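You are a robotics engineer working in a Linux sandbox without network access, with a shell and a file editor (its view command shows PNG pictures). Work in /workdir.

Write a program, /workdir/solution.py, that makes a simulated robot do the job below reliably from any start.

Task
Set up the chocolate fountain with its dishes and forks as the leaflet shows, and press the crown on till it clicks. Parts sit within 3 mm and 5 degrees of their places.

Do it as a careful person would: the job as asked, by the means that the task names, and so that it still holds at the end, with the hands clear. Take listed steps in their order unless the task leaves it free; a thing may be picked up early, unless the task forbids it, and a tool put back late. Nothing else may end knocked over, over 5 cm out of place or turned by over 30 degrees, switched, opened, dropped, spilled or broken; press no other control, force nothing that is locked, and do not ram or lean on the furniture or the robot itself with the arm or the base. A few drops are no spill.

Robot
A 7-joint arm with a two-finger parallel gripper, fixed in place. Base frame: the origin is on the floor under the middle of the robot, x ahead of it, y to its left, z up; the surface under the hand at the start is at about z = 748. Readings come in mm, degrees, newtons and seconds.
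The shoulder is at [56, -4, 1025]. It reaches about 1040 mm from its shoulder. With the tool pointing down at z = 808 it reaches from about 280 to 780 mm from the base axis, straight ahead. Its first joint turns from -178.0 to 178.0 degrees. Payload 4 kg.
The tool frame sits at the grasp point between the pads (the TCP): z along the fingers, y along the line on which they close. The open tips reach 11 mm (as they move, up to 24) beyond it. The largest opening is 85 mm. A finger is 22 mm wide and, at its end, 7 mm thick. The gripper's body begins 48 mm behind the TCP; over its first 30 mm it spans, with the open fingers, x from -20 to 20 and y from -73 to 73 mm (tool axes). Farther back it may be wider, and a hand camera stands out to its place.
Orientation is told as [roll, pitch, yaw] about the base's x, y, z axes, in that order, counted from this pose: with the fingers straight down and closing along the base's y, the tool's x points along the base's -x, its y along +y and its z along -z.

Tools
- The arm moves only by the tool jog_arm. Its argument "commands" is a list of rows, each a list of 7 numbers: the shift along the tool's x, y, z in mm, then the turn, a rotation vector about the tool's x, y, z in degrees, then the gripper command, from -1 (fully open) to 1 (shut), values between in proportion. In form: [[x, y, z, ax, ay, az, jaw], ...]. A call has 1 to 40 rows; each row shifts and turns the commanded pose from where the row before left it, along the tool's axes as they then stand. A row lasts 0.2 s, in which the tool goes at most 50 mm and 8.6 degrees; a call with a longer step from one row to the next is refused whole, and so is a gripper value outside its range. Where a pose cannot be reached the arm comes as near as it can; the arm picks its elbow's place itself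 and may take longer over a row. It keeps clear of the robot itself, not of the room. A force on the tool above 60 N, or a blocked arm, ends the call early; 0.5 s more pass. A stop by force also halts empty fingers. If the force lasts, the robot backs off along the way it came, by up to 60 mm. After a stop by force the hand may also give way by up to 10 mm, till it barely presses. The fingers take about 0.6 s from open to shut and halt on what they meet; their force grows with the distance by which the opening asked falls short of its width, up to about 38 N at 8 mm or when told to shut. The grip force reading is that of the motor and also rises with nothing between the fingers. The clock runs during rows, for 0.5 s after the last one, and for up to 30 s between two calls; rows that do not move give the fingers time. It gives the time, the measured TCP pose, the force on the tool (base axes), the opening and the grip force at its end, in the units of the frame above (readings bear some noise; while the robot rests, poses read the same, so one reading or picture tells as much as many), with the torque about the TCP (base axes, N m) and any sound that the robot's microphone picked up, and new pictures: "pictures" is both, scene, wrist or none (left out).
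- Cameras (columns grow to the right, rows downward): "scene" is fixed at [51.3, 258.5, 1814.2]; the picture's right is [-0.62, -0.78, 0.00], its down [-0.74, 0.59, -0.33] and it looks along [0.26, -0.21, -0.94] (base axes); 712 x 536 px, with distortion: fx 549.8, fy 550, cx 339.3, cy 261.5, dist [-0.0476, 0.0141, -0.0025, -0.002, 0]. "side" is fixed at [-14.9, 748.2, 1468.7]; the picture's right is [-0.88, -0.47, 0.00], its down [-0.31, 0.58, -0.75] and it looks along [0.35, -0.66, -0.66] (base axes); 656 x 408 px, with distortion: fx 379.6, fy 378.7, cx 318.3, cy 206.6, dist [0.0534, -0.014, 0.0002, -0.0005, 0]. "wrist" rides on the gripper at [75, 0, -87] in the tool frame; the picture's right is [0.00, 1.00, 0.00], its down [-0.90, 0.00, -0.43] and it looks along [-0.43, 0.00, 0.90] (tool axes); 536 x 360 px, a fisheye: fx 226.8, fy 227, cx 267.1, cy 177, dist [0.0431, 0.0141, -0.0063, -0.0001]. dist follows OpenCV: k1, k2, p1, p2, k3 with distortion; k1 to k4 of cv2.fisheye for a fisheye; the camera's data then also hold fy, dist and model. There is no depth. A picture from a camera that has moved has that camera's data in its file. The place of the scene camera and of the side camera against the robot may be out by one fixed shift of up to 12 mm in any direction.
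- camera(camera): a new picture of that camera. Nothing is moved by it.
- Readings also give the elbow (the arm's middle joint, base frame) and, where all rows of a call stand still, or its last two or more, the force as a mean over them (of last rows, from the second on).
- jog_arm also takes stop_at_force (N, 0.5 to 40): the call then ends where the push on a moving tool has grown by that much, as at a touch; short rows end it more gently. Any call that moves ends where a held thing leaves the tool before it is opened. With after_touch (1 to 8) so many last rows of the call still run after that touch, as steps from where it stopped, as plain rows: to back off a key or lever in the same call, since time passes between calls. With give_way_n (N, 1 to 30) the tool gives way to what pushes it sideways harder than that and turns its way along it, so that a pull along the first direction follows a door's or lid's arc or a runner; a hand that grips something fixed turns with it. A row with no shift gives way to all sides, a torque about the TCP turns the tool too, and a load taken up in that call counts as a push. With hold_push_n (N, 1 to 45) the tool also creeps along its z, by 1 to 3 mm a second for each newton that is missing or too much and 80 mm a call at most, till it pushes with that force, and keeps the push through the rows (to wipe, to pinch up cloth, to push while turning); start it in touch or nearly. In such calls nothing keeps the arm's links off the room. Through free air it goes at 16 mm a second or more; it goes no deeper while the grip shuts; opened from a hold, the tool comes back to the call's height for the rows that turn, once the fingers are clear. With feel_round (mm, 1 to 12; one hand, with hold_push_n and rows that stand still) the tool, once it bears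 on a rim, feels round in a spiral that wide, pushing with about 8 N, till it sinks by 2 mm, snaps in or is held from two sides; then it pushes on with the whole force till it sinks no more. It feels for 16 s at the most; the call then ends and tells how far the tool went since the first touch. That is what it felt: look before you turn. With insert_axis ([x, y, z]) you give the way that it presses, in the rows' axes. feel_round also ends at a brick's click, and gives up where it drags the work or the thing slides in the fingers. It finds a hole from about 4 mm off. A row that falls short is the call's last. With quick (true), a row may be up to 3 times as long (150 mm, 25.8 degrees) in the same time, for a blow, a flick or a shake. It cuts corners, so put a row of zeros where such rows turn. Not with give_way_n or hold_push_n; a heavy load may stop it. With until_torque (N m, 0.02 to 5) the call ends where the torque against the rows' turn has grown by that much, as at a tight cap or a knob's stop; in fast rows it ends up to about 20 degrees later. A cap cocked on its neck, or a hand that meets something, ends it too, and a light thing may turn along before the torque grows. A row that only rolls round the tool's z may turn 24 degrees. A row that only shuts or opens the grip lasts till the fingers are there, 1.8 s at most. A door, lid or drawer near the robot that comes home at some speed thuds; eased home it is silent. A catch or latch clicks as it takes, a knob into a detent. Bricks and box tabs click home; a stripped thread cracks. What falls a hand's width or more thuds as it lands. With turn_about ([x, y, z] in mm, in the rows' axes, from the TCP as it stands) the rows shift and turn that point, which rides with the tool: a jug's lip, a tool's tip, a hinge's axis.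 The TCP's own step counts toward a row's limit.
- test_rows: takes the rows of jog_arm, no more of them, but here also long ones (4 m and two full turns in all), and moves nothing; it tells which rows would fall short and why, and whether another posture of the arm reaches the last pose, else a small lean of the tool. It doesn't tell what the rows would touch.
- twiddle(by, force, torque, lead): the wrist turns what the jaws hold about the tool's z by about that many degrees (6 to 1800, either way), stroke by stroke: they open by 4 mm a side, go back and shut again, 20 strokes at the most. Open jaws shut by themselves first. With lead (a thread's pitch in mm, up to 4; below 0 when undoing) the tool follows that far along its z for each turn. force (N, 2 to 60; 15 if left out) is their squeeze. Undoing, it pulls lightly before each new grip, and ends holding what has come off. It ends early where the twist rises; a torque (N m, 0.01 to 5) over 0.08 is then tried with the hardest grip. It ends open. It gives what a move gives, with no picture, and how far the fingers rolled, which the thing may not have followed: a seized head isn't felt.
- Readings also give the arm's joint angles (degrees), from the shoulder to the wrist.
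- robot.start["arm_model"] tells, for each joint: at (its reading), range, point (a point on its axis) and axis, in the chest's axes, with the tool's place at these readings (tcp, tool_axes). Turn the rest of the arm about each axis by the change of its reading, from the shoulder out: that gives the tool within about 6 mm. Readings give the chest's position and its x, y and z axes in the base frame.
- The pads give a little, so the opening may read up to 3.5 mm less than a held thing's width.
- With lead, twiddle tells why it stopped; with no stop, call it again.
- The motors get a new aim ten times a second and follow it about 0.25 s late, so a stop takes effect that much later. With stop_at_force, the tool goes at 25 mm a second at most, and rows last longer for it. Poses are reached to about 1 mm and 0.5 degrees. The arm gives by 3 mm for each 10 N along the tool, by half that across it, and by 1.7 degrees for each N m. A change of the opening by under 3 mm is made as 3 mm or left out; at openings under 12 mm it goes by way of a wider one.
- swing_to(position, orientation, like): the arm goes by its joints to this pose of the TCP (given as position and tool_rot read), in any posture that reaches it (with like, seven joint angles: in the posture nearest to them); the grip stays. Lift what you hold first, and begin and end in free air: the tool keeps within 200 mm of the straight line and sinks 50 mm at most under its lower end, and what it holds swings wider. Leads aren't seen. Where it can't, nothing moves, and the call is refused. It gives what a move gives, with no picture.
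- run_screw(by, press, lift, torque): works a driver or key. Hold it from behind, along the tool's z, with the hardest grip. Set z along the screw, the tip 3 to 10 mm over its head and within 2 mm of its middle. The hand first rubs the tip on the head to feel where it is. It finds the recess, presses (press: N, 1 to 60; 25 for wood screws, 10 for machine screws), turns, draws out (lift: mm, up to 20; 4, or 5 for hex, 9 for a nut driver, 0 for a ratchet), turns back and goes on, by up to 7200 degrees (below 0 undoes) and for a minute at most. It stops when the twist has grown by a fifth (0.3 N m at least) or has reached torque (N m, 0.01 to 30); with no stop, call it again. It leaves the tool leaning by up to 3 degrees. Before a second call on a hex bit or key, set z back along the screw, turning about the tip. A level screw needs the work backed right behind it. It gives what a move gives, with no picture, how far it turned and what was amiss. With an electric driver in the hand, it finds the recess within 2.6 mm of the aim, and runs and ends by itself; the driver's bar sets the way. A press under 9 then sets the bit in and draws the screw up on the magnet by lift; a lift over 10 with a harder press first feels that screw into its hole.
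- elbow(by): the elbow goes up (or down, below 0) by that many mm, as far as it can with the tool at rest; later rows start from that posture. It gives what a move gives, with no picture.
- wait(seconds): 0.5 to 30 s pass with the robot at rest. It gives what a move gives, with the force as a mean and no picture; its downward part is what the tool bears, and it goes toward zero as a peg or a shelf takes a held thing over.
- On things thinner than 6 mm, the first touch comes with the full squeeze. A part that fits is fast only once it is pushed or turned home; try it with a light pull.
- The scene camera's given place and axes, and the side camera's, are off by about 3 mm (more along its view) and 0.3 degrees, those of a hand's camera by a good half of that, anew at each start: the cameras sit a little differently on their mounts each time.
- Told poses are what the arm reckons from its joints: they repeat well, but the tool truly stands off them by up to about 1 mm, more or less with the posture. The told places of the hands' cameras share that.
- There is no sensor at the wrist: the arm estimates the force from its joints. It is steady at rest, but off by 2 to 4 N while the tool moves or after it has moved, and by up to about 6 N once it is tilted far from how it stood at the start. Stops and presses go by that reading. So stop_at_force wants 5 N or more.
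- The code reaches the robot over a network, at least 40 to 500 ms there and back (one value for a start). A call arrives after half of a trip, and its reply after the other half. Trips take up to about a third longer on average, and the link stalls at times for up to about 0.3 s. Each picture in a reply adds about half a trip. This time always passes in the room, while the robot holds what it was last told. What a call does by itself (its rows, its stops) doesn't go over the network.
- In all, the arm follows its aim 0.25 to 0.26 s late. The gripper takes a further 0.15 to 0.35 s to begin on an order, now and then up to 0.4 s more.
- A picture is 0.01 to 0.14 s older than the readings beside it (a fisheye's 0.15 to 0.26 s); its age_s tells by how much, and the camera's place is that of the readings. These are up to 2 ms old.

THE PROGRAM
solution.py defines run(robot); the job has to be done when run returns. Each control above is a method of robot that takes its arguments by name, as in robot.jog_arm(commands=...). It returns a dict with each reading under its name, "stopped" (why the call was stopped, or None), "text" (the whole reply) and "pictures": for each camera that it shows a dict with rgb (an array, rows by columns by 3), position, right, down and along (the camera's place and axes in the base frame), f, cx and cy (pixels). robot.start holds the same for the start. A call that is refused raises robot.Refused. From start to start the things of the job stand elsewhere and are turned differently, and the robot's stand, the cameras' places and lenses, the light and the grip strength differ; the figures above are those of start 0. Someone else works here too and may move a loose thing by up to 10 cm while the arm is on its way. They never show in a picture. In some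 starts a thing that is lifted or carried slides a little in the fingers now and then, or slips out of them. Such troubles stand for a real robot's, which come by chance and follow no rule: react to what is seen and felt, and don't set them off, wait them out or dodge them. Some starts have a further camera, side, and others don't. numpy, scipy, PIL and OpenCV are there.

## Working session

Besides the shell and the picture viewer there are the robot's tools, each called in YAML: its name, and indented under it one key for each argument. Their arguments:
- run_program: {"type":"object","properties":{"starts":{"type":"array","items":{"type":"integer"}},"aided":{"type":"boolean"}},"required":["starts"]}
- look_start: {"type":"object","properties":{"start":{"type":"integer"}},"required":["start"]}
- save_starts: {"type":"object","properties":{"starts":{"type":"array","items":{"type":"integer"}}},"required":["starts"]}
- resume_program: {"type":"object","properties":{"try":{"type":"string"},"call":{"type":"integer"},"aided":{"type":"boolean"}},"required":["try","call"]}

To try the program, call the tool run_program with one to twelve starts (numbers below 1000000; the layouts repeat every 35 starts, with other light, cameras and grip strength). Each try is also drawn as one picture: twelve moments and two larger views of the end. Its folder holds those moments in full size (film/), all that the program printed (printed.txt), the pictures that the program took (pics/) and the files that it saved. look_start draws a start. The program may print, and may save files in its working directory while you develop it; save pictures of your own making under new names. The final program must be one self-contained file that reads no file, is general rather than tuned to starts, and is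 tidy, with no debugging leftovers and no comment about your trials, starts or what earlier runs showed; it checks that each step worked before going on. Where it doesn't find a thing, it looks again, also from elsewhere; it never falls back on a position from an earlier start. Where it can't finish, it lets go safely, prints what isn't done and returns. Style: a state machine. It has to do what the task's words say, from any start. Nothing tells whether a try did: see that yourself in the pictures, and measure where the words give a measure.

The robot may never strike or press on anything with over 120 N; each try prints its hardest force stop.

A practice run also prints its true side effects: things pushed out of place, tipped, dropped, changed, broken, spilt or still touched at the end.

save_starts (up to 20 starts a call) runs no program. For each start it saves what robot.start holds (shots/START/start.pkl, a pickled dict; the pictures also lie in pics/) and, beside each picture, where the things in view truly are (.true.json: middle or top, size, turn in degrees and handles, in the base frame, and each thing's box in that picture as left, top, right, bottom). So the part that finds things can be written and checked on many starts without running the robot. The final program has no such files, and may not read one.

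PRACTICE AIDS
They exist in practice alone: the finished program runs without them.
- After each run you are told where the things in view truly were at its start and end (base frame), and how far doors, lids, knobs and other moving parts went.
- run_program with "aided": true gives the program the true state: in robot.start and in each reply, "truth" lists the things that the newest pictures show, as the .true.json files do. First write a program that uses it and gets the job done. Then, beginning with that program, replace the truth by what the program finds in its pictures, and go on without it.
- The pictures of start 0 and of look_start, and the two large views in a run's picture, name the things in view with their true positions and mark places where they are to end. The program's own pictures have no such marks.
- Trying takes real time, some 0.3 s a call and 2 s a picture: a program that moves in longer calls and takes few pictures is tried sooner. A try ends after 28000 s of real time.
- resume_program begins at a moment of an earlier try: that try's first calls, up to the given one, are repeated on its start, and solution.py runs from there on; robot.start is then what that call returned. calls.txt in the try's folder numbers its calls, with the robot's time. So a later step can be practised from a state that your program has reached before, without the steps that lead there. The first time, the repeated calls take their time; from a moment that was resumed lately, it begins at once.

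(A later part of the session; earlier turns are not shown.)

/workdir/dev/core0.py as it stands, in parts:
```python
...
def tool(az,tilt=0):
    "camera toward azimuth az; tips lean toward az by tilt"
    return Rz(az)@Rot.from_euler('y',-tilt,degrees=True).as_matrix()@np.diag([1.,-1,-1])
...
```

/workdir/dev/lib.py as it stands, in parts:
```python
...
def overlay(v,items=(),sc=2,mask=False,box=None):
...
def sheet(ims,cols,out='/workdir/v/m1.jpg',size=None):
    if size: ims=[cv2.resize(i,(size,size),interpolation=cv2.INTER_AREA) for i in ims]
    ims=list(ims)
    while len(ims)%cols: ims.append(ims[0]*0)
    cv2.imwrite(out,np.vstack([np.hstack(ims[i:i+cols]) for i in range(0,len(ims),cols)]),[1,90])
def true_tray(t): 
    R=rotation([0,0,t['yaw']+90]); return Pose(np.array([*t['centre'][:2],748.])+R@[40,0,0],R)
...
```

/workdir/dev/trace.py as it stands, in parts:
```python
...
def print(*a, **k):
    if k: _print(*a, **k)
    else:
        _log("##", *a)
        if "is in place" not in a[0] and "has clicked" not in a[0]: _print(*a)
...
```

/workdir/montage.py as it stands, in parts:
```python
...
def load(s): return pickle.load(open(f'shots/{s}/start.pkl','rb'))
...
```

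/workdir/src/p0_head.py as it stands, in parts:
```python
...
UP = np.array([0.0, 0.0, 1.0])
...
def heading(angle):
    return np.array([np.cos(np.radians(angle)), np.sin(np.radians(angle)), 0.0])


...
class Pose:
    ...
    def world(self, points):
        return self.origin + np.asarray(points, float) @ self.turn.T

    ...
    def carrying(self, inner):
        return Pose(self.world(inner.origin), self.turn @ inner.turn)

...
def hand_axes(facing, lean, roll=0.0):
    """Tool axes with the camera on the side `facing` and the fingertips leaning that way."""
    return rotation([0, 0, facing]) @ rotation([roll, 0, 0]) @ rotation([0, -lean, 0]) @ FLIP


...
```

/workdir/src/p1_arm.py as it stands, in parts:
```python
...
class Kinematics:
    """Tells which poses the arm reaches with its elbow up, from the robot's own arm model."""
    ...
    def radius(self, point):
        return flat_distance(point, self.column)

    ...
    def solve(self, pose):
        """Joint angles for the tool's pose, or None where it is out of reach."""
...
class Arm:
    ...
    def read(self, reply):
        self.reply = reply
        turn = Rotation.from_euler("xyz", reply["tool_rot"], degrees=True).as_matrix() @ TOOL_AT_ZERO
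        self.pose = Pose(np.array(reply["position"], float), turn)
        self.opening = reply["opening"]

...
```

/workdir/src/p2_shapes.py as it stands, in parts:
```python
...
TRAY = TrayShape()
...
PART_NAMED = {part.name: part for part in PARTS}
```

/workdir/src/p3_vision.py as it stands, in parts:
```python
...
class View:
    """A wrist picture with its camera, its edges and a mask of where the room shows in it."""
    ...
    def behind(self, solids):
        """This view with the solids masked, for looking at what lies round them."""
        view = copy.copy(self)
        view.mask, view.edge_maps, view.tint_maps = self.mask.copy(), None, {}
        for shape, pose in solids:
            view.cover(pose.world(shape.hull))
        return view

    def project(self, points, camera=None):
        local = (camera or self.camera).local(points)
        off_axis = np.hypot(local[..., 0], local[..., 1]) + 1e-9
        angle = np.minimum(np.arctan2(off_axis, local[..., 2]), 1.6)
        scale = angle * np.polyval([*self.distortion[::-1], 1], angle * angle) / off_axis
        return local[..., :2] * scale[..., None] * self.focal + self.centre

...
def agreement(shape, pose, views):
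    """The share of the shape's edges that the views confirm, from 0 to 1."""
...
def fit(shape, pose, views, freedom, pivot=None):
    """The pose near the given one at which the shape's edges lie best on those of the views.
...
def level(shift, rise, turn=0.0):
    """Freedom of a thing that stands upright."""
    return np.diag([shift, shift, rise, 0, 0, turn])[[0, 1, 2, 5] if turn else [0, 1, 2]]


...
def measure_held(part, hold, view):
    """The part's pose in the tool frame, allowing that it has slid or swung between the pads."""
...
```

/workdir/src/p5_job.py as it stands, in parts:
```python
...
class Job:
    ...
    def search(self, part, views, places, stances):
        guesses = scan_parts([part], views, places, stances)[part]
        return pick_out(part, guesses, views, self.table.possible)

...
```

run_program:
  starts: [72,75,90]
  aided: true

```text
start 72: the program ran to its end; ended at 886 s after 521 calls; force stops 0; side effects: none; picture: runs/011_start72/film.png
truly, at the start (base frame, mm): chocolate fountain base middle [335.0, 389.0, 786.0], turned -45.0 degrees; fountain basin middle [130.0, 693.0, 775.0], turned -45.0 degrees; spiral auger middle [618.0, 247.0, 825.0], turned -45.0 degrees; fountain tower middle [554.0, 311.0, 828.0], turned -45.0 degrees; large fountain tier middle [117.0, 496.0, 776.0], turned -45.0 degrees; middle fountain tier middle [-51.0, 584.0, 772.0], turned 126.0 degrees; small fountain tier middle [247.0, 601.0, 773.0], turned -45.0 degrees; strawberry dish middle [503.0, 86.0, 780.0], turned -45.0 degrees; marshmallow dish middle [527.0, -36.0, 774.0], turned -30.0 degrees; banana dish middle [457.0, 31.0, 774.0], turned -137.0 degrees; fudge dish middle [344.0, 145.0, 774.0], turned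 -169.0 degrees; blue dipping fork middle [621.0, 110.0, 814.0], turned -45.0 degrees; green dipping fork middle [528.0, 204.0, 814.0], turned -45.0 degrees; orange dipping fork middle [481.0, 250.0, 814.0], turned -45.0 degrees; purple dipping fork middle [574.0, 157.0, 814.0], turned -45.0 degrees; fountain crown middle [682.0, 184.0, 772.0], turned -45.0 degrees
truly, at the end (base frame, mm): chocolate fountain base middle [335.0, 389.0, 786.0], turned -45.0 degrees; fountain basin middle [362.0, 417.0, 819.0], turned -75.0 degrees; spiral auger middle [363.0, 417.0, 873.0], turned -15.0 degrees; fountain tower middle [362.0, 417.0, 876.0], turned -20.0 degrees; large fountain tier middle [362.0, 416.0, 854.0], turned -83.0 degrees; middle fountain tier middle [362.0, 416.0, 886.0], turned 74.0 degrees; small fountain tier middle [362.0, 417.0, 917.0], turned -67.0 degrees; strawberry dish middle [206.0, 397.0, 776.0], turned 45.0 degrees; marshmallow dish middle [253.0, 351.0, 776.0], turned -65.0 degrees; banana dish middle [296.0, 306.0, 776.0], turned -60.0 degrees; fudge dish middle [343.0, 261.0, 776.0], turned -163.0 degrees; blue dipping fork middle [251.0, 457.0, 816.0], turned 15.0 degrees; green dipping fork middle [303.0, 509.0, 816.0], turned -1.0 degrees; orange dipping fork middle [455.0, 356.0, 816.0], turned -31.0 degrees; purple dipping fork middle [403.0, 304.0, 816.0], turned -15.0 degrees; fountain crown middle [362.0, 417.0, 948.0], turned -16.0 degrees
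The fountain is set up.

start 75: the program ran to its end; ended at 949 s after 526 calls; force stops 0; side effects: none; picture: runs/011_start75/film.png
truly, at the start (base frame, mm): chocolate fountain base middle [370.0, 495.0, 786.0], turned -45.0 degrees; fountain basin middle [165.0, 799.0, 775.0], turned -45.0 degrees; spiral auger middle [653.0, 349.0, 825.0], turned -45.0 degrees; fountain tower middle [589.0, 413.0, 828.0], turned -45.0 degrees; large fountain tier middle [152.0, 603.0, 776.0], turned -45.0 degrees; middle fountain tier middle [41.0, 700.0, 775.0], turned -45.0 degrees; small fountain tier middle [283.0, 707.0, 773.0], turned -45.0 degrees; strawberry dish middle [538.0, 188.0, 780.0], turned -45.0 degrees; marshmallow dish middle [445.0, 281.0, 780.0], turned -45.0 degrees; banana dish middle [613.0, 62.0, 771.0], turned -149.0 degrees; fudge dish middle [491.0, 235.0, 780.0], turned -45.0 degrees; blue dipping fork middle [655.0, 212.0, 814.0], turned -45.0 degrees; green dipping fork middle [562.0, 305.0, 814.0], turned -45.0 degrees; orange dipping fork middle [515.0, 352.0, 814.0], turned -45.0 degrees; purple dipping fork middle [609.0, 258.0, 814.0], turned -45.0 degrees; fountain crown middle [716.0, 285.0, 772.0], turned -45.0 degrees
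truly, at the end (base frame, mm): chocolate fountain base middle [370.0, 495.0, 786.0], turned -45.0 degrees; fountain basin middle [398.0, 523.0, 819.0], turned -68.0 degrees; spiral auger middle [398.0, 523.0, 873.0], turned -18.0 degrees; fountain tower middle [398.0, 522.0, 876.0], turned -36.0 degrees; large fountain tier middle [397.0, 522.0, 854.0], turned -68.0 degrees; middle fountain tier middle [398.0, 523.0, 886.0], turned -75.0 degrees; small fountain tier middle [398.0, 522.0, 917.0], turned -60.0 degrees; strawberry dish middle [242.0, 503.0, 776.0], turned 37.0 degrees; marshmallow dish middle [287.0, 458.0, 776.0], turned -90.0 degrees; banana dish middle [332.0, 412.0, 776.0], turned -62.0 degrees; fudge dish middle [378.0, 367.0, 776.0], turned 15.0 degrees; blue dipping fork middle [286.0, 563.0, 816.0], turned 1.0 degrees; green dipping fork middle [338.0, 615.0, 816.0], turned -11.0 degrees; orange dipping fork middle [491.0, 463.0, 816.0], turned -36.0 degrees; purple dipping fork middle [438.0, 410.0, 816.0], turned -23.0 degrees; fountain crown middle [398.0, 522.0, 948.0], turned -20.0 degrees
The fountain is set up.

start 90: the program ran to its end; ended at 880 s after 496 calls; force stops 0; side effects: none; picture: runs/011_start90/film.png
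truly, at the start (base frame, mm): chocolate fountain base middle [412.0, 38.0, 786.0], turned -90.0 degrees; fountain basin middle [470.0, 409.0, 775.0], turned -87.0 degrees; spiral auger middle [512.0, -262.0, 825.0], turned -90.0 degrees; fountain tower middle [296.0, -155.0, 828.0], turned -139.0 degrees; large fountain tier middle [330.0, 270.0, 776.0], turned -87.0 degrees; middle fountain tier middle [311.0, 418.0, 775.0], turned -87.0 degrees; small fountain tier middle [497.0, 262.0, 773.0], turned -87.0 degrees; strawberry dish middle [317.0, -295.0, 780.0], turned -90.0 degrees; marshmallow dish middle [247.0, -248.0, 774.0], turned -11.0 degrees; banana dish middle [317.0, -361.0, 780.0], turned -90.0 degrees; fudge dish middle [317.0, -229.0, 780.0], turned -90.0 degrees; blue dipping fork middle [417.0, -361.0, 814.0], turned -90.0 degrees; green dipping fork middle [417.0, -229.0, 814.0], turned -90.0 degrees; orange dipping fork middle [417.0, -163.0, 814.0], turned -90.0 degrees; purple dipping fork middle [417.0, -295.0, 814.0], turned -90.0 degrees; fountain crown middle [250.0, -334.0, 766.0], turned 165.0 degrees
truly, at the end (base frame, mm): chocolate fountain base middle [412.0, 38.0, 786.0], turned -90.0 degrees; fountain basin middle [453.0, 37.0, 819.0], turned -94.0 degrees; spiral auger middle [451.0, 38.0, 873.0], turned -53.0 degrees; fountain tower middle [452.0, 37.0, 876.0], turned -123.0 degrees; large fountain tier middle [452.0, 36.0, 854.0], turned -149.0 degrees; middle fountain tier middle [452.0, 36.0, 886.0], turned -137.0 degrees; small fountain tier middle [452.0, 37.0, 917.0], turned -108.0 degrees; strawberry dish middle [326.0, 135.0, 776.0], turned 23.0 degrees; marshmallow dish middle [327.0, 70.0, 776.0], turned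 -48.0 degrees; banana dish middle [326.0, 7.0, 776.0], turned 30.0 degrees; fudge dish middle [326.0, -58.0, 776.0], turned -38.0 degrees; blue dipping fork middle [400.0, 146.0, 816.0], turned -23.0 degrees; green dipping fork middle [474.0, 146.0, 816.0], turned -36.0 degrees; orange dipping fork middle [474.0, -70.0, 816.0], turned -76.0 degrees; purple dipping fork middle [400.0, -70.0, 816.0], turned -69.0 degrees; fountain crown middle [452.0, 37.0, 948.0], turned -168.0 degrees
The fountain is set up.
```

```bash
cd /workdir; cat > dev/sum.py <<'E'
import sys,re,glob
for d in sys.argv[1:]:
    print('==',d); L=open(d+'/trace.txt').read().split('\n'); buf=[]; view=''
    normal={('FIND_TRAY','SURVEY'),('SURVEY','NEXT_PART'),('NEXT_PART','FIND_PART'),('FIND_PART','TAKE'),('TAKE','CARRY'),('CARRY','INSERT'),('INSERT','CHECK'),('CHECK','NEXT_PART'),('NEXT_PART','PRESS_CROWN'),('PRESS_CROWN','NEXT_PART'),('NEXT_PART','FINAL_CHECK'),('FINAL_CHECK','FINISH'),('FINISH','DONE')}
    for l in L:
        m=re.match(r'([A-Z_]+) (.*) -> ([A-Z_]+) ',l)
        if l.startswith('  view'): view=l.split()[1]; continue
        if not m: buf.append((view,l)); continue
        odd=[]
        for v,b in buf:
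            s=re.match(r'  (measure|held|search [a-z ]+|tray \w+) (0\.\d+)',b)
            e=re.search(r'ERR \[(.*?)\]',b); e=[float(x) for x in e[1].split()] if e else [0,0,0]
            sw=re.search(r'change \[(.*?)\] swing ([\d.]+)',b)
            if s and (float(s[2])<(0.40 if 'search' not in b else 0.36) or (max(map(abs,e[:2]))>2.2 or abs(e[2])>2.8) and 'search' not in b or max(map(abs,e))>5): odd.append((v,b))
            elif sw and (float(sw[2])>3 or max(abs(float(x)) for x in sw[1].split())>2.5): odd.append((v,b))
            elif 'SHORT' in b or 'swing' in b and 'False' in b or ('##' in b and 'in place' not in b and 'has clicked' not in b and 'set up' not in b): odd.append((v,b))
            elif 'heard' in b or 'hold_push' in b or 'array' in b or ('jog' in b and ' {} ' in b): odd.append((v,b))
        n=sum('TOUCH' in b or 'stopped' in b for _,b in buf)
        if m[1]=='INSERT' and n!=1: odd.append(('',f'  touches {n}'))
        if m[1]=='TAKE' and n: odd+= [(v,b) for v,b in buf if 'stopped' in b]
        if odd or (m[1],m[3]) not in normal:
            for v,b in odd: print(f' v{v}',re.sub(r"\{'stop_at_force': (\d+)\}",r'sf\1',b).strip()[:170])
            print(l[:90])
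        buf=[]
E
python dev/sum.py runs/011*
```

```text
== runs/011_start72
 v4 jog 11 {} [-69.7 318.3 246.7] tilt 167.5 F [-0.8, -0.8, -1.8] w 85.2  {'out of reach, approached as far as the arm can': "row 6 (row 6: the arm would meet the robot's bod
 v4 SHORT [-69.7 318.3 246.7] tilt 167.5 goal [-72.1 298.2 244.6] tilt 168.0 [113.6, 37.9, 49.9, 74.5, 146.3, -68.7, -156.8] chest axes: [[1.0, -0.0001, 0.0], [0.0001, 1.0, 0
 v4 jog 12 {} [-69.7 318.6 247.4] tilt 167.6 F [-0.2, -0.6, -1.4] w 85.2  {'out of reach, approached as far as the arm can': "row 1 (row 1: the arm would meet the robot's bod
 v4 SHORT [-69.7 318.6 247.4] tilt 167.6 goal [-69.7 318.3 290. ] tilt 167.5 [113.6, 38.0, 49.9, 74.2, 146.4, -68.9, -156.9] chest axes: [[1.0, 0.0, 0.0], [0.0, 1.0, 0.0], [0
SURVEY  -> NEXT_PART t=54 call 25 cpu 41 J3 28.3
 v28 held 0.53 foot change [-13.2   0.5  -1.3] swing 5.5 ERR [-4.5 -6.1 -1.3] truetilt 0
CARRY tower -> INSERT t=204 call 95 cpu 51 J3 -5.5
 v29 held 0.51 foot change [ 0.   0.3 -0.3] swing 0.0 ERR [-5.1 -5.9 -2. ] truetilt 5
 v touches 17
INSERT tower -> CHECK t=287 call 165 cpu 51 J3 -9.5
 v45 measure 0.37 [35. 38.] [ -1.2   1.2 124.4] tilt 0.0 ERR [-0.5 -0.2  1.2] truetilt 0
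CHECK middle tier -> NEXT_PART t=393 call 221 cpu 60 J3 -25.5
 v52 measure 0.38 [34. 42.] [ -0.8   1.3 157.1] tilt 0.0 ERR [-0.1  0.5  1.3] truetilt 0
CHECK small tier -> NEXT_PART t=446 call 253 cpu 66 J3 -8.8
 v59 measure 0.48 [48. 48.] [ -1.2   0.8 192.4] tilt 0.0 ERR [-0.3 -0.2  3.4] truetilt 0
CHECK crown -> NEXT_PART t=488 call 278 cpu 70 J3 -9.5
 v59 jog 283 {'hold_push_n': 20} [ -0.9   0.6 224.1] tilt 179.8 F [-2.2, -3.5, 19.6] w 0.0  {'heard': 'snap'}
 v59 SHORT [ -1.1   1.2 263. ] tilt 179.8 goal [ -1.2   0.8 275.3] tilt 180.0 [48.5, 30.3, -9.5, 72.7, 4.9, 77.6, -3.7] chest axes: [[1.0, 0.0, 0.0], [0.0, 1.0, 0.0], [0.0, 0.
PRESS_CROWN crown -> NEXT_PART t=500 call 285 cpu 70 J3 -9.5
 v85 tray False 0.26 [363.7 418.2 747.7] 44.9 ERR [ 0.4  0.9 -0.3]
INSERT strawberry dish -> CHECK t=683 call 395 cpu 78 J3 -27.3
 v118 measure 0.37 [38. 35.] [-126.5  -98.7    6.5] tilt 0.0 ERR [ 0.2 -3.5 -1.2] truetilt 0
 v118 measure 0.34 [12. 54.] [ -56.4 -107.    16.9] tilt 2.8 ERR [-2.4 -1.4 -0.1] truetilt 1
FINAL_CHECK purple fork -> FINISH t=881 call 518 cpu 82 J3 -6.8
== runs/011_start75
 v10 search banana dish 0.18 [-169.7 -471.4   11.8] tilt 29.4 ERR [-7.6  1.7  6.5] truetilt 87
SURVEY  -> NEXT_PART t=36 call 22 cpu 40 J3 -19.6
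 v10 SHORT [-28.  397.1 106.9] tilt 168.2 goal [-31.1 398.6 111.4] tilt 168.0 [87.3, 77.6, -9.8, 4.9, 10.9, 85.8, -5.6] chest axes: [[1.0, 0.0, 0.0], [0.0, 1.0, 0.0], [0.0, 0.
 v10 jog 26 {} [-30.1 396.3 131. ] tilt 167.8 F [0.1, -1.3, -0.8] w 85.2  {'out of reach, approached as far as the arm can': 'row 1 (row 1: joint 4 at its end (1 is at the sho
 v10 SHORT [-30.1 396.3 131. ] tilt 167.8 goal [-28.  397.1 290. ] tilt 168.2 [87.6, 76.9, -8.2, 2.2, 9.4, 88.8, -5.4] chest axes: [[1.0, 0.0, 0.0], [0.0, 1.0, 0.0], [0.0, 0.0
FIND_PART basin -> TAKE t=87 call 31 cpu 41 J3 -1.4
 v45 measure 0.38 [40. 35.] [ -0.7   0.1 124.5] tilt 0.0 ERR [-0.2  0.   1.3] truetilt 0
CHECK middle tier -> NEXT_PART t=323 call 164 cpu 61 J3 -16.9
 v55 measure 0.32 [48. 49.  0.] [  55.6 -393.5   12.4] tilt 0.0 ERR [69.5  3.6  0.4] truetilt 0
TAKE crown -> FIND_PART t=386 call 197 cpu 72 J3 5.1
 v57 measure 0.00 [0. 1.] [  55.1 -393.2   12.6] tilt 0.0 ERR [68.9  3.4  0.6] truetilt 0
FIND_PART crown -> FIND_PART t=397 call 206 cpu 74 J3 4.8
 v66 jog 238 {'hold_push_n': 20} [ -1.1   0.5 224. ] tilt 179.2 F [-2.7, -3.6, 20.2] w 0.0
 v66 jog 239 {'hold_push_n': 33} [ -1.1   0.4 223.1] tilt 179.0 F [-4.0, -5.7, 33.2] w 0.0  {'heard': 'snap'}
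 v66 SHORT [ -0.8   0.3 248.6] tilt 178.8 goal [ -1.3   0.  273.3] tilt 180.0 [56.7, 48.5, -1.2, 41.1, 0.9, 91.6, -0.2] chest axes: [[1.0, 0.0, 0.0], [0.0, 1.0, 0.0], [0.0, 0.
PRESS_CROWN crown -> NEXT_PART t=460 call 241 cpu 79 J3 -1.2
FIND_PART banana dish -> FIND_PART t=520 call 280 cpu 93 J3 4.5
 v82 plan Plan(lean=45, spin=np.float64(97.5), opening=64, spot=array([164.8, 799.3, 759.8])) [-42.5 -41.1   6.6]
TAKE banana dish -> CARRY t=558 call 294 cpu 97 J3 3.6
CARRY banana dish -> SET_DOWN t=573 call 297 cpu 97 J3 -0.5
SET_DOWN banana dish -> FIND_PART t=581 call 301 cpu 97 J3 -0.7
 v103 tray False 0.32 [398.5 524.8 747.4] 45.1 ERR [ 0.3  1.4 -0.6]
INSERT strawberry dish -> CHECK t=707 call 376 cpu 104 J3 -10.0
 v109 held 0.48 foot change [-1.9 -0.9 -2.4] swing 0.5 ERR [-0.7 -1.2 -3. ] truetilt 0
CARRY green fork -> INSERT t=743 call 396 cpu 105 J3 5.8
 v123 held 0.50 foot change [ 3.5 -0.3  1.1] swing 3.0 ERR [0.3 1.  1.7] truetilt 0
CARRY orange fork -> INSERT t=840 call 452 cpu 107 J3 2.0
 v124 held 0.47 foot change [-4.5  0.2 -5.9] swing 2.4 ERR [-0.7 -1.8 -4.3] truetilt 3
 v124 tray True 0.49 [400.  525.7 747.6] 44.9 ERR [ 1.7  2.4 -0.4]
 v touches 3
INSERT orange fork -> CHECK t=859 call 465 cpu 107 J3 1.3
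 v136 measure 0.38 [39. 38.] [-127.8  -98.     4.9] tilt 0.0 ERR [-0.  -3.2 -2.8] truetilt 0
FINAL_CHECK marshmallow dish -> CHECK t=918 call 503 cpu 109 J3 -7.6
 v141 measure 0.38 [37. 38.] [-128.   -98.5    4.4] tilt 0.0 ERR [ 0.2 -3.4 -3.3] truetilt 0
FINAL_CHECK fudge dish -> CHECK t=931 call 513 cpu 109 J3 -8.1
 v146 measure 0.38 [12. 65.] [-52.2 108.6  15.9] tilt 0.0 ERR [-1.6  0.2 -1.1] truetilt 1
 v146 measure 0.36 [10. 64.] [ -51.9 -108.9   16.3] tilt 0.0 ERR [ 0.8  0.1 -0.7] truetilt 1
 v146 measure 0.38 [38. 37.] [-127.9  -98.1    4.9] tilt 0.0 ERR [-0.4 -3.2 -2.8] truetilt 0
FINAL_CHECK fudge dish -> FINISH t=944 call 523 cpu 110 J3 -11.5
== runs/011_start90
 v12 measure 0.09 [10.  8.] [ 19.1 368.   16.3] tilt 0.0 ERR [-0.7 52.   4.3] truetilt 0
FIND_PART basin -> FIND_PART t=88 call 32 cpu 43 J3 -28.6
 v18 held 0.57 foot change [-0.4 -0.4  0.2] swing 0.2 ERR [-0.6  0.   3. ] truetilt 0
CARRY basin -> INSERT t=114 call 46 cpu 47 J3 -45.6
 v49 measure 0.37 [41. 34.] [ -0.1  -1.1 123.3] tilt 0.0 ERR [-0.3 -0.4  0.1] truetilt 0
CHECK middle tier -> NEXT_PART t=335 call 167 cpu 62 J3 -3.6
 v60 held 0.56 foot change [-0.1 -0.7 -0.4] swing 3.1 ERR [-0.2 -0.5  0.3] truetilt 3
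CARRY crown -> INSERT t=418 call 211 cpu 71 J3 -60.9
 v63 jog 227 {'hold_push_n': 20} [  0.6  -1.3 224. ] tilt 179.6 F [-0.3, -1.3, 19.3] w 0.0
 v63 jog 228 {'hold_push_n': 33} [  0.9  -1.3 223.3] tilt 179.5 F [-2.7, -2.2, 32.7] w 0.0  {'heard': 'snap'}
 v63 SHORT [ -1.6  -1.7 257.7] tilt 179.3 goal [ -0.5  -1.2 273.2] tilt 180.0 [-33.2, 21.4, -51.8, 96.8, 17.0, 70.6, -17.1] chest axes: [[1.0, 0.0, 0.0], [0.0, 1.0, 0.0], [0.0
PRESS_CROWN crown -> NEXT_PART t=446 call 230 cpu 72 J3 -51.8
 v82 tray True 0.39 [452.6  38.1 748.1] 0.4 ERR [ 0.6 -0.2  0.1]
INSERT marshmallow dish -> CHECK t=574 call 310 cpu 78 J3 9.1
 v89 tray True 0.38 [451.9  37.7 747.8] 0.0 ERR [-0.1 -0.3 -0.2]
INSERT strawberry dish -> CHECK t=623 call 339 cpu 80 J3 -20.4
 v105 tray True 0.38 [451.7  37.9 747.4] 0.2 ERR [-0.3 -0.2 -0.6]
CHECK blue fork -> NEXT_PART t=725 call 397 cpu 82 J3 -22.3
 v124 measure 0.39 [37. 42.] [-128.   -95.5    5.1] tilt 0.0 ERR [-2.5 -0.  -2.6] truetilt 0
FINAL_CHECK green fork -> CHECK t=829 call 463 cpu 84 J3 -1.0
 v129 measure 0.41 [43. 40.] [-128.4  -95.4    5.1] tilt 0.0 ERR [-2.7  0.2 -2.6] truetilt 0
FINAL_CHECK green fork -> CHECK t=844 call 473 cpu 85 J3 -9.2
 v134 measure 0.41 [39. 43.] [-128.6  -95.4    4.5] tilt 0.0 ERR [-2.9  0.2 -3.2] truetilt 0
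 v134 measure 0.36 [11. 62.] [ -52.  -107.7   16.8] tilt 0.0 ERR [-0.2  0.1 -0.2] truetilt 1
FINAL_CHECK green fork -> CHECK t=859 call 483 cpu 85 J3 -16.8
 v139 measure 0.39 [39. 40.] [-128.4  -95.5    4.7] tilt 0.0 ERR [-2.8 -0.  -3. ] truetilt 0
 v139 measure 0.37 [14. 57.] [ -52.1 -107.6   17.9] tilt 0.0 ERR [-0.5  0.1  0.9] truetilt 1
FINAL_CHECK green fork -> FINISH t=875 call 493 cpu 86 J3 -25.5
```

```bash
cd /workdir; head -24 runs/011_start72/trace.txt | cut -c1-260; head -14 runs/011_start72/calls.txt | cut -c1-330
```

```text
  swing 1 True
  view 0 call 2
  view 1 call 4
  view 2 call 6
  view 3 call 8
  tray True 0.64 [363.9 418.6 746.3] 44.9 ERR [ 0.5  1.3 -1.7]
  tray True 0.69 [362.4 418.6 746.6] 44.9 ERR [-0.9  1.4 -1.4]
  tray True 0.64 [361.6 416.9 746.3] 44.8 ERR [-1.8 -0.4 -1.7]
  mount [1.41, 0.42, -0.97, -0.09, 0.03, 0.01]
FIND_TRAY  -> SURVEY t=20 call 8 cpu 1 J3 23.1
  view 4 call 10
  jog 11 {} [-69.7 318.3 246.7] tilt 167.5 F [-0.8, -0.8, -1.8] w 85.2  {'out of reach, approached as far as the arm can': "row 6 (row 6: the arm would meet the robot's body; short by 19.0 mm and 1.0 degrees)"}
  SHORT [-69.7 318.3 246.7] tilt 167.5 goal [-72.1 298.2 244.6] tilt 168.0 [113.6, 37.9, 49.9, 74.5, 146.3, -68.7, -156.8] chest axes: [[1.0, -0.0001, 0.0], [0.0001, 1.0, 0.0], [0.0, 0.0, 1.0]]
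  jog 12 {} [-69.7 318.6 247.4] tilt 167.6 F [-0.2, -0.6, -1.4] w 85.2  {'out of reach, approached as far as the arm can': "row 1 (row 1: the arm would meet the robot's body; short by 20.0 mm and 0.0 degrees)"}
  SHORT [-69.7 318.6 247.4] tilt 167.6 goal [-69.7 318.3 290. ] tilt 167.5 [113.6, 38.0, 49.9, 74.2, 146.4, -68.9, -156.9] chest axes: [[1.0, 0.0, 0.0], [0.0, 1.0, 0.0], [0.0, 0.0, 1.0]]
  swing 13 True
  view 5 call 15
  view 6 call 17
  view 7 call 19
  view 8 call 21
  view 9 call 23
  view 10 call 25
  tray True 0.62 [363.1 416.8 747.6] 44.9 ERR [-0.2 -0.4 -0.4]
  search basin 0.59 [ 29.9 360.2  12.8] tilt 0.0 ERR [-0.1 -0.1  0.8] truetilt 0
1 8.1 s swing_to
2 8.2 s camera
3 11.8 s jog_arm
4 11.9 s camera
5 15.4 s jog_arm
6 15.4 s camera
7 19.6 s jog_arm
8 19.8 s camera
9 24.4 s jog_arm
10 24.5 s camera
11 26.3 s jog_arm
12 27.1 s jog_arm
13 41.0 s swing_to
14 42.8 s jog_arm
```

```bash
cd /workdir; sed -n '/^TAKE tower/,/^INSERT tower/p' runs/011_start72/trace.txt | sed -e "s/{'stop_at_force': \([0-9]*\)}/sf\1/; s/stopped in row.*changed.*/TOUCH/" | cut -c1-150
```

```text
TAKE tower -> CARRY t=198 call 93 cpu 50 J3 4.5
  view 28 call 95
  held 0.53 foot change [-13.2   0.5  -1.3] swing 5.5 ERR [-4.5 -6.1 -1.3] truetilt 0
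  tray True 0.64 [363.4 416.9 748.4] 44.9 ERR [ 0.1 -0.3  0.4]
CARRY tower -> INSERT t=204 call 95 cpu 51 J3 -5.5
  jog 96 sf8 [ -4.4   0.5 336.1] tilt 154.6 F [-0.9, 1.2, -2.3] w 24.8  
  view 29 call 97
  held 0.51 foot change [ 0.   0.3 -0.3] swing 0.0 ERR [-5.1 -5.9 -2. ] truetilt 5
  tray True 0.66 [363.1 416.8 748.7] 44.9 ERR [-0.3 -0.4  0.7]
  jog 101 sf8 [ -4.6   0.3 327.5] tilt 154.3 F [-1.7, -0.3, -1.2] w 24.8 TOUCH
  jog 104 sf8 [ -4.2  -1.  327.4] tilt 153.8 F [0.0, -0.2, -0.6] w 24.8 TOUCH
  jog 110 sf8 [ -5.3  -0.1 327.1] tilt 154.4 F [-0.7, 1.0, -0.6] w 24.8 TOUCH
  jog 115 sf8 [ -3.5   0.8 327.3] tilt 154.2 F [1.0, 0.6, 1.9] w 24.8 TOUCH
  jog 121 sf8 [ -5.   -1.1 327.3] tilt 154.0 F [-1.2, -0.4, -1.8] w 24.8 TOUCH
  jog 127 sf8 [ -2.3  -0.5 327.2] tilt 154.5 F [-1.0, -0.2, 0.1] w 24.8 TOUCH
  jog 131 sf8 [ -6.8  -0.5 326.9] tilt 154.0 F [-0.7, 1.6, -0.9] w 24.8 TOUCH
  jog 134 sf8 [ -4.9   1.6 326.8] tilt 154.7 F [-0.7, 0.8, 0.2] w 24.8 TOUCH
  jog 137 sf8 [ -4.4  -1.3 326.9] tilt 154.0 F [-0.3, 0.6, 1.3] w 24.8 TOUCH
  jog 141 sf8 [ -3.   -2.2 327.1] tilt 154.1 F [-0.2, 0.4, -0.5] w 24.8 TOUCH
  jog 144 sf8 [ -1.8  -0.  326.9] tilt 154.8 F [-0.5, 1.0, 0.0] w 24.8 TOUCH
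  jog 147 sf8 [ -3.    2.3 326.7] tilt 154.2 F [0.0, -0.2, 0.8] w 24.8 TOUCH
  jog 151 sf8 [ -4.4   2.6 326.8] tilt 154.4 F [-0.4, 0.8, 0.8] w 24.8 TOUCH
  jog 154 sf8 [ -7.3   1.9 326.3] tilt 153.9 F [-0.2, 1.0, 0.4] w 24.8 TOUCH
  jog 157 sf8 [ -8.   -0.4 212.7] tilt 154.8 F [0.9, 1.1, -0.6] w 24.8 TOUCH
  jog 160 sf8 [ -6.8  -1.4 213.1] tilt 154.3 F [-1.7, 1.2, -0.9] w 24.8 TOUCH
  jog 163 sf8 [ -8.6   0.6 195.6] tilt 154.5 F [0.1, -1.0, -0.2] w 24.8 TOUCH
INSERT tower -> CHECK t=287 call 165 cpu 51 J3 -9.5
```

```bash
cd /workdir; cat > dev/t8.py <<'E'
exec(open('dev/lib.py').read())
S=[pickle.load(open(f'shots/{i}/start.pkl','rb')) for i in range(35)]
print(S[2]['arm_model']['range'], S[2]['joint angles'])
print(np.array([s['joint angles'] for s in S])[:,4:6].T)
K=Kinematics(S[2]); print(K.column)
for i in range(35):
    T=json.load(open(f'shots/{i}/pics/000_scene.true.json')); T=T['things'] if isinstance(T,dict) else T
    t=true_tray([x for x in T if 'base' in x['name']][0]); print(int(Kinematics(S[i]).radius(t.origin)),end=' ')
print()
for z in (60,150,250,330):
  for lean in (0,15,25,35,45):
    print(z,lean,[None if (j:=K.solve(Pose(K.column+r*heading(30)+(748+z)*UP,hand_axes(30,lean)))) is None else int(j[5]) for r in range(250,800,50)])
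E
python dev/t8.py
```

```text
[[-175.0, 175.0], [-126.0, 126.0], [-175.0, 175.0], [2.0, 145.0], [-175.0, 175.0], [-117.0, 117.0], [-175.0, 175.0]] [53.4, 16.4, -2.1, 88.0, 0.6, 75.6, 124.5]
[[ -1.2   2.1   0.6   0.7  -1.5   0.9   0.3  -0.6  24.1  42.8   0.9 -35.2  -0.3   0.2   0.9  28.1   4.8   6.8   0.1   0.3  24.8  37.1   0.3   0.1   0.   -0.8   1.8
    0.    0.5  -0.2   0.   -0.2   7.9   0.3  31.1]
 [ 77.5  78.6  75.6  71.9  78.9  81.7  74.6  84.6  91.2 101.1  71.3  92.1  86.7  85.5  83.8  83.   81.6  75.2  78.4  74.5  84.8  95.7  82.   83.4  83.2  85.7  77.
   84.1  78.2  85.4  72.9  85.   82.8  71.4  93.9]]
[60.  0.  0.]
393 540 515 460 635 623 466 477 466 467 574 623 588 493 564 393 514 604 559 525 393 467 493 540 574 587 510 635 515 604 493 514 525 604 565 
60 0 [17, 23, 28, 33, 38, 44, 51, 58, 66, 78, None]
60 15 [None, None, 2, 7, 13, 18, 24, 30, 37, 45, 54]
60 25 [None, None, None, -12, -5, 0, 6, 12, 18, 25, 33]
60 35 [None, None, None, None, -28, -20, -14, -7, -1, 5, 12]
60 45 [None, None, None, None, None, -44, -36, -28, -21, -14, -7]
150 0 [41, 43, 45, 49, 53, 57, 63, 69, 78, 92, None]
150 15 [None, 22, 24, 26, 30, 33, 38, 43, 49, 56, 66]
150 25 [None, None, 7, 9, 12, 16, 20, 25, 30, 36, 43]
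150 35 [None, None, None, None, -6, -2, 1, 6, 11, 17, 23]
150 45 [None, None, None, None, None, -24, -18, -13, -8, -2, 3]
250 0 [64, 63, 64, 66, 69, 73, 78, 85, 95, None, None]
250 15 [49, 47, 46, 47, 48, 51, 54, 58, 64, 71, 84]
250 25 [39, 35, 33, 32, 33, 35, 37, 41, 45, 51, 58]
250 35 [None, None, 18, 16, 16, 18, 20, 23, 27, 31, 37]
250 45 [None, None, None, -1, -1, 0, 1, 4, 8, 12, 17]
330 0 [80, 79, 79, 81, 83, 87, 92, 100, None, None, None]
330 15 [66, 64, 62, 62, 63, 65, 68, 72, 78, 88, None]
330 25 [57, 53, 50, 49, 48, 49, 51, 54, 58, 64, 73]
330 35 [47, 41, 37, 34, 33, 33, 35, 37, 40, 44, 50]
330 45 [37, 29, 23, 19, 17, 16, 17, 19, 21, 25, 29]
```

```bash
cd /workdir; cat >> dev/lib.py <<'E'
def traceview(v):
    pic=dict(v['pic']); pic['rgb']=cv2.imdecode(pic['rgb'],1)
    w=View(pic,Pose(v['position'],v['axes']),v['opening'],v['mount']); w.raw=pic['rgb']; w.truth={t['name']:t for t in v.get('truth') or []}
    w.part=PART_NAMED.get(v['part']); w.hold=v['hold'] and Pose(*v['hold']); w.tray=v['tray'] and Pose(*v['tray']); w.tag=v['tag']
    w.loose={PART_NAMED[n]:Pose(*p) for n,p in v['loose'].items()}; w.placed={PART_NAMED[n]:Pose(*p) for n,p in v['placed'].items()}
    return w
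_cache={}
def rawviews(run):
    if run not in _cache: _cache[run]=pickle.load(open(glob.glob(f'/workdir/runs/{run}*/views.pkl')[0],'rb'))
    return _cache[run]
def tv(run,i): return traceview(rawviews(run)[i])
E
cat > dev/t9.py <<'E'
exec(open('dev/lib.py').read())
ims=[]
for run,i in (('011_start72',28),('011_start75',123),('011_start75',124)):
    v=tv(run,i); p=v.tool.carrying(v.hold); s,h=measure_held(v.part,v.hold,v); c=v.project(p.world(v.part.shape.middle))
    print(agreement(v.part.shape,p,[v]),s)
    for it in ([],[(v.part.shape,p)],[(v.part.shape,v.tool.carrying(h))]): ims.append(overlay(v,it,3,mask=bool(it),box=(c+[0,10],70)))
sheet(ims,3)
E
python dev/t9.py
```

```text
0.33257208931378224 0.46676184738811893
0.436357696809287 0.5019514808073248
0.22891640219028847 0.43943499543911274
```

View /workdir/v/m1.jpg

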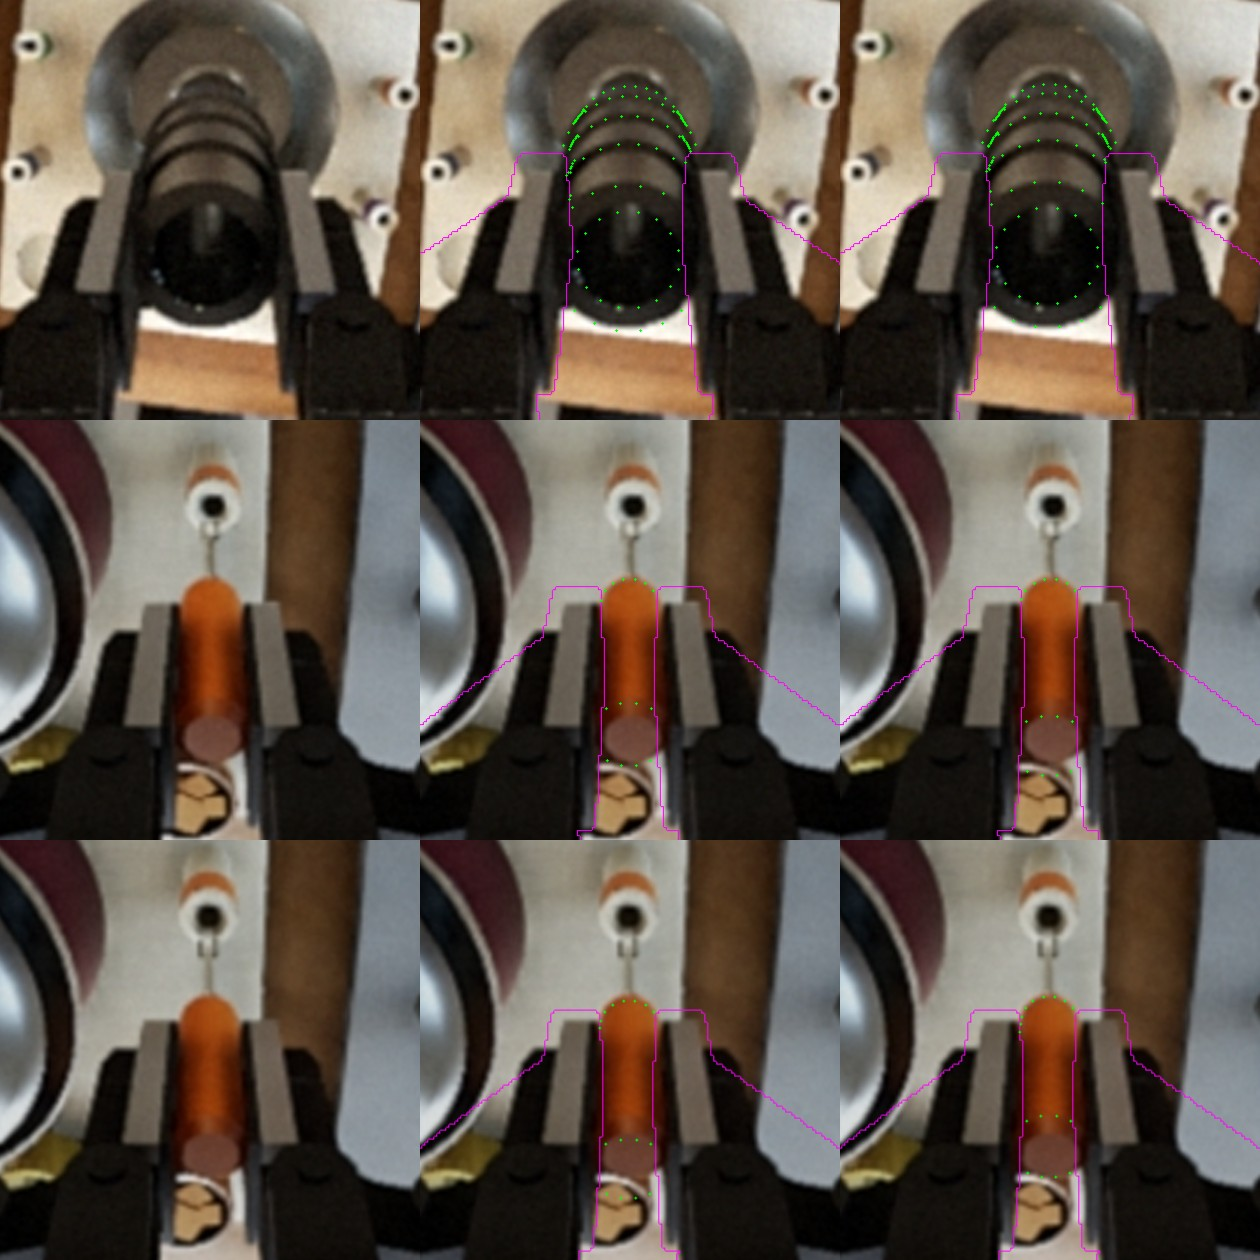

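```bash
cd /workdir; cat > dev/t9.py <<'E'
exec(open('dev/lib.py').read())
ims=[]
for run,ii in (('011_start90',(122,123,124)),):
  for i in ii:
    v=tv(run,i); ims.append(overlay(v,[(p.shape,v.tray.carrying(q)) for p,q in v.placed.items() if not p.in_fountain],1)[:,68:468])
for run,i in (('011_start72',45),('011_start72',52),('011_start72',85)):
    v=tv(run,i); ims.append(overlay(v,[],1)[:,68:468])
sheet([cv2.resize(i,None,fx=1.2,fy=1.2) for i in ims],3)
E
python dev/t9.py
```

```text
(no output)
```

View /workdir/v/m1.jpg

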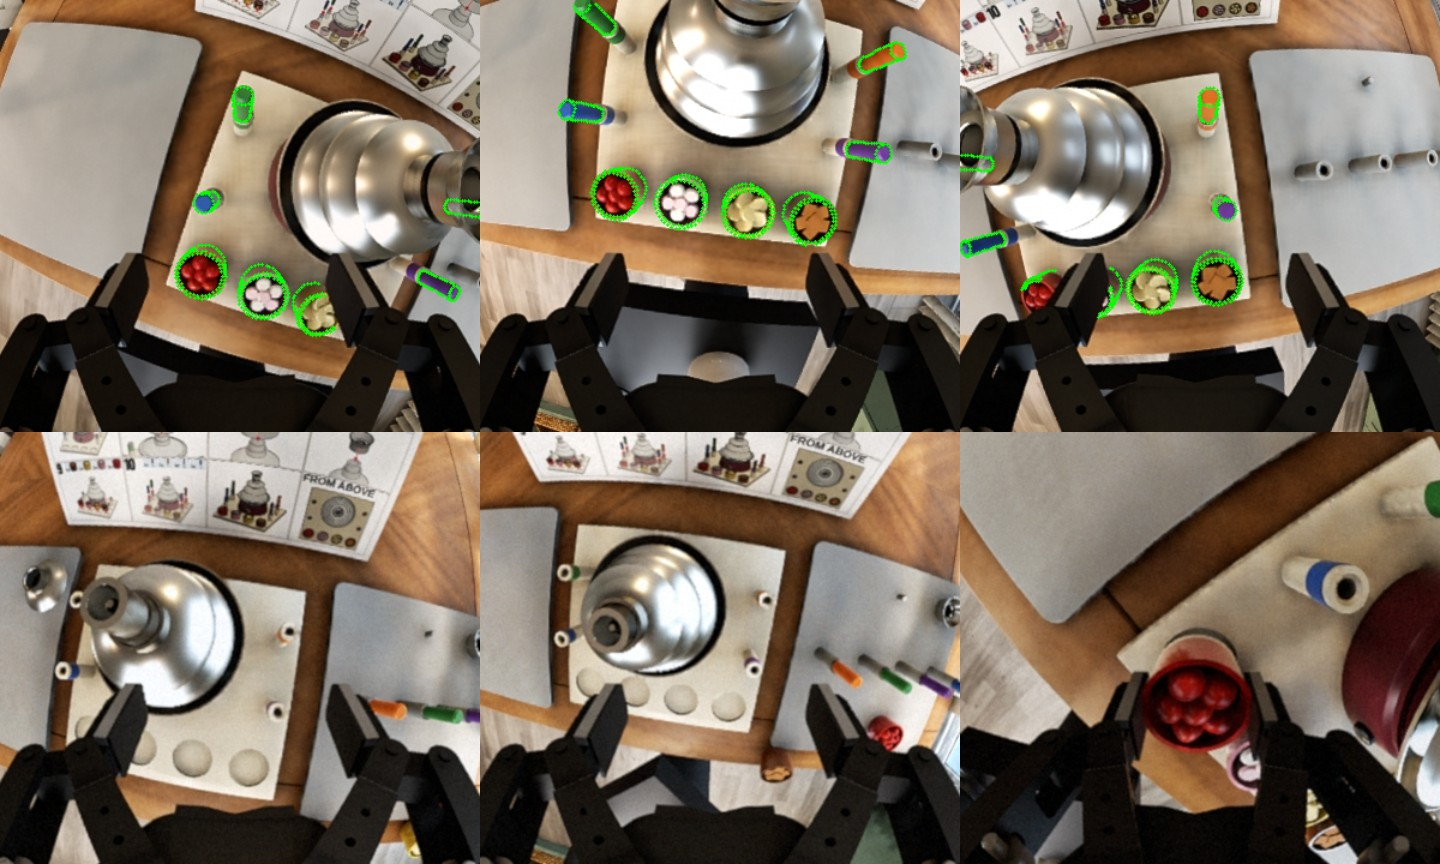

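```bash
cd /workdir; cat > dev/t9.py <<'E'
exec(open('dev/lib.py').read())
ims=[]
for run,i in (('011_start72',84),('011_start72',85),('011_start75',103),('011_start90',89)):
    v=tv(run,i); c=v.behind([(v.part.shape,v.tool.carrying(v.hold))]+[(p.shape,v.tray.carrying(q)) for p,q in v.placed.items()])
    p=fit(TRAY,v.tray,[c],level(1.5,.7,.3)); print(agreement(TRAY,v.tray,[c]),agreement(TRAY,p,[c]),p.origin-v.tray.origin)
    ims.append(overlay(c,[(TRAY,p)],2,mask=True)[:500,250:1000])
sheet(ims,2)
E
python dev/t9.py
```

```text
0.2637268284105992 0.4341630723582317 [0.19 1.34 0.54]
0.25920363399752505 0.33867167327891884 [-0.82 -0.15 -0.33]
0.31584289568507995 0.3422247225851654 [-0.82  0.48  0.52]
0.33924118317949187 0.3796230982337897 [-0.53 -0.8   0.11]
```

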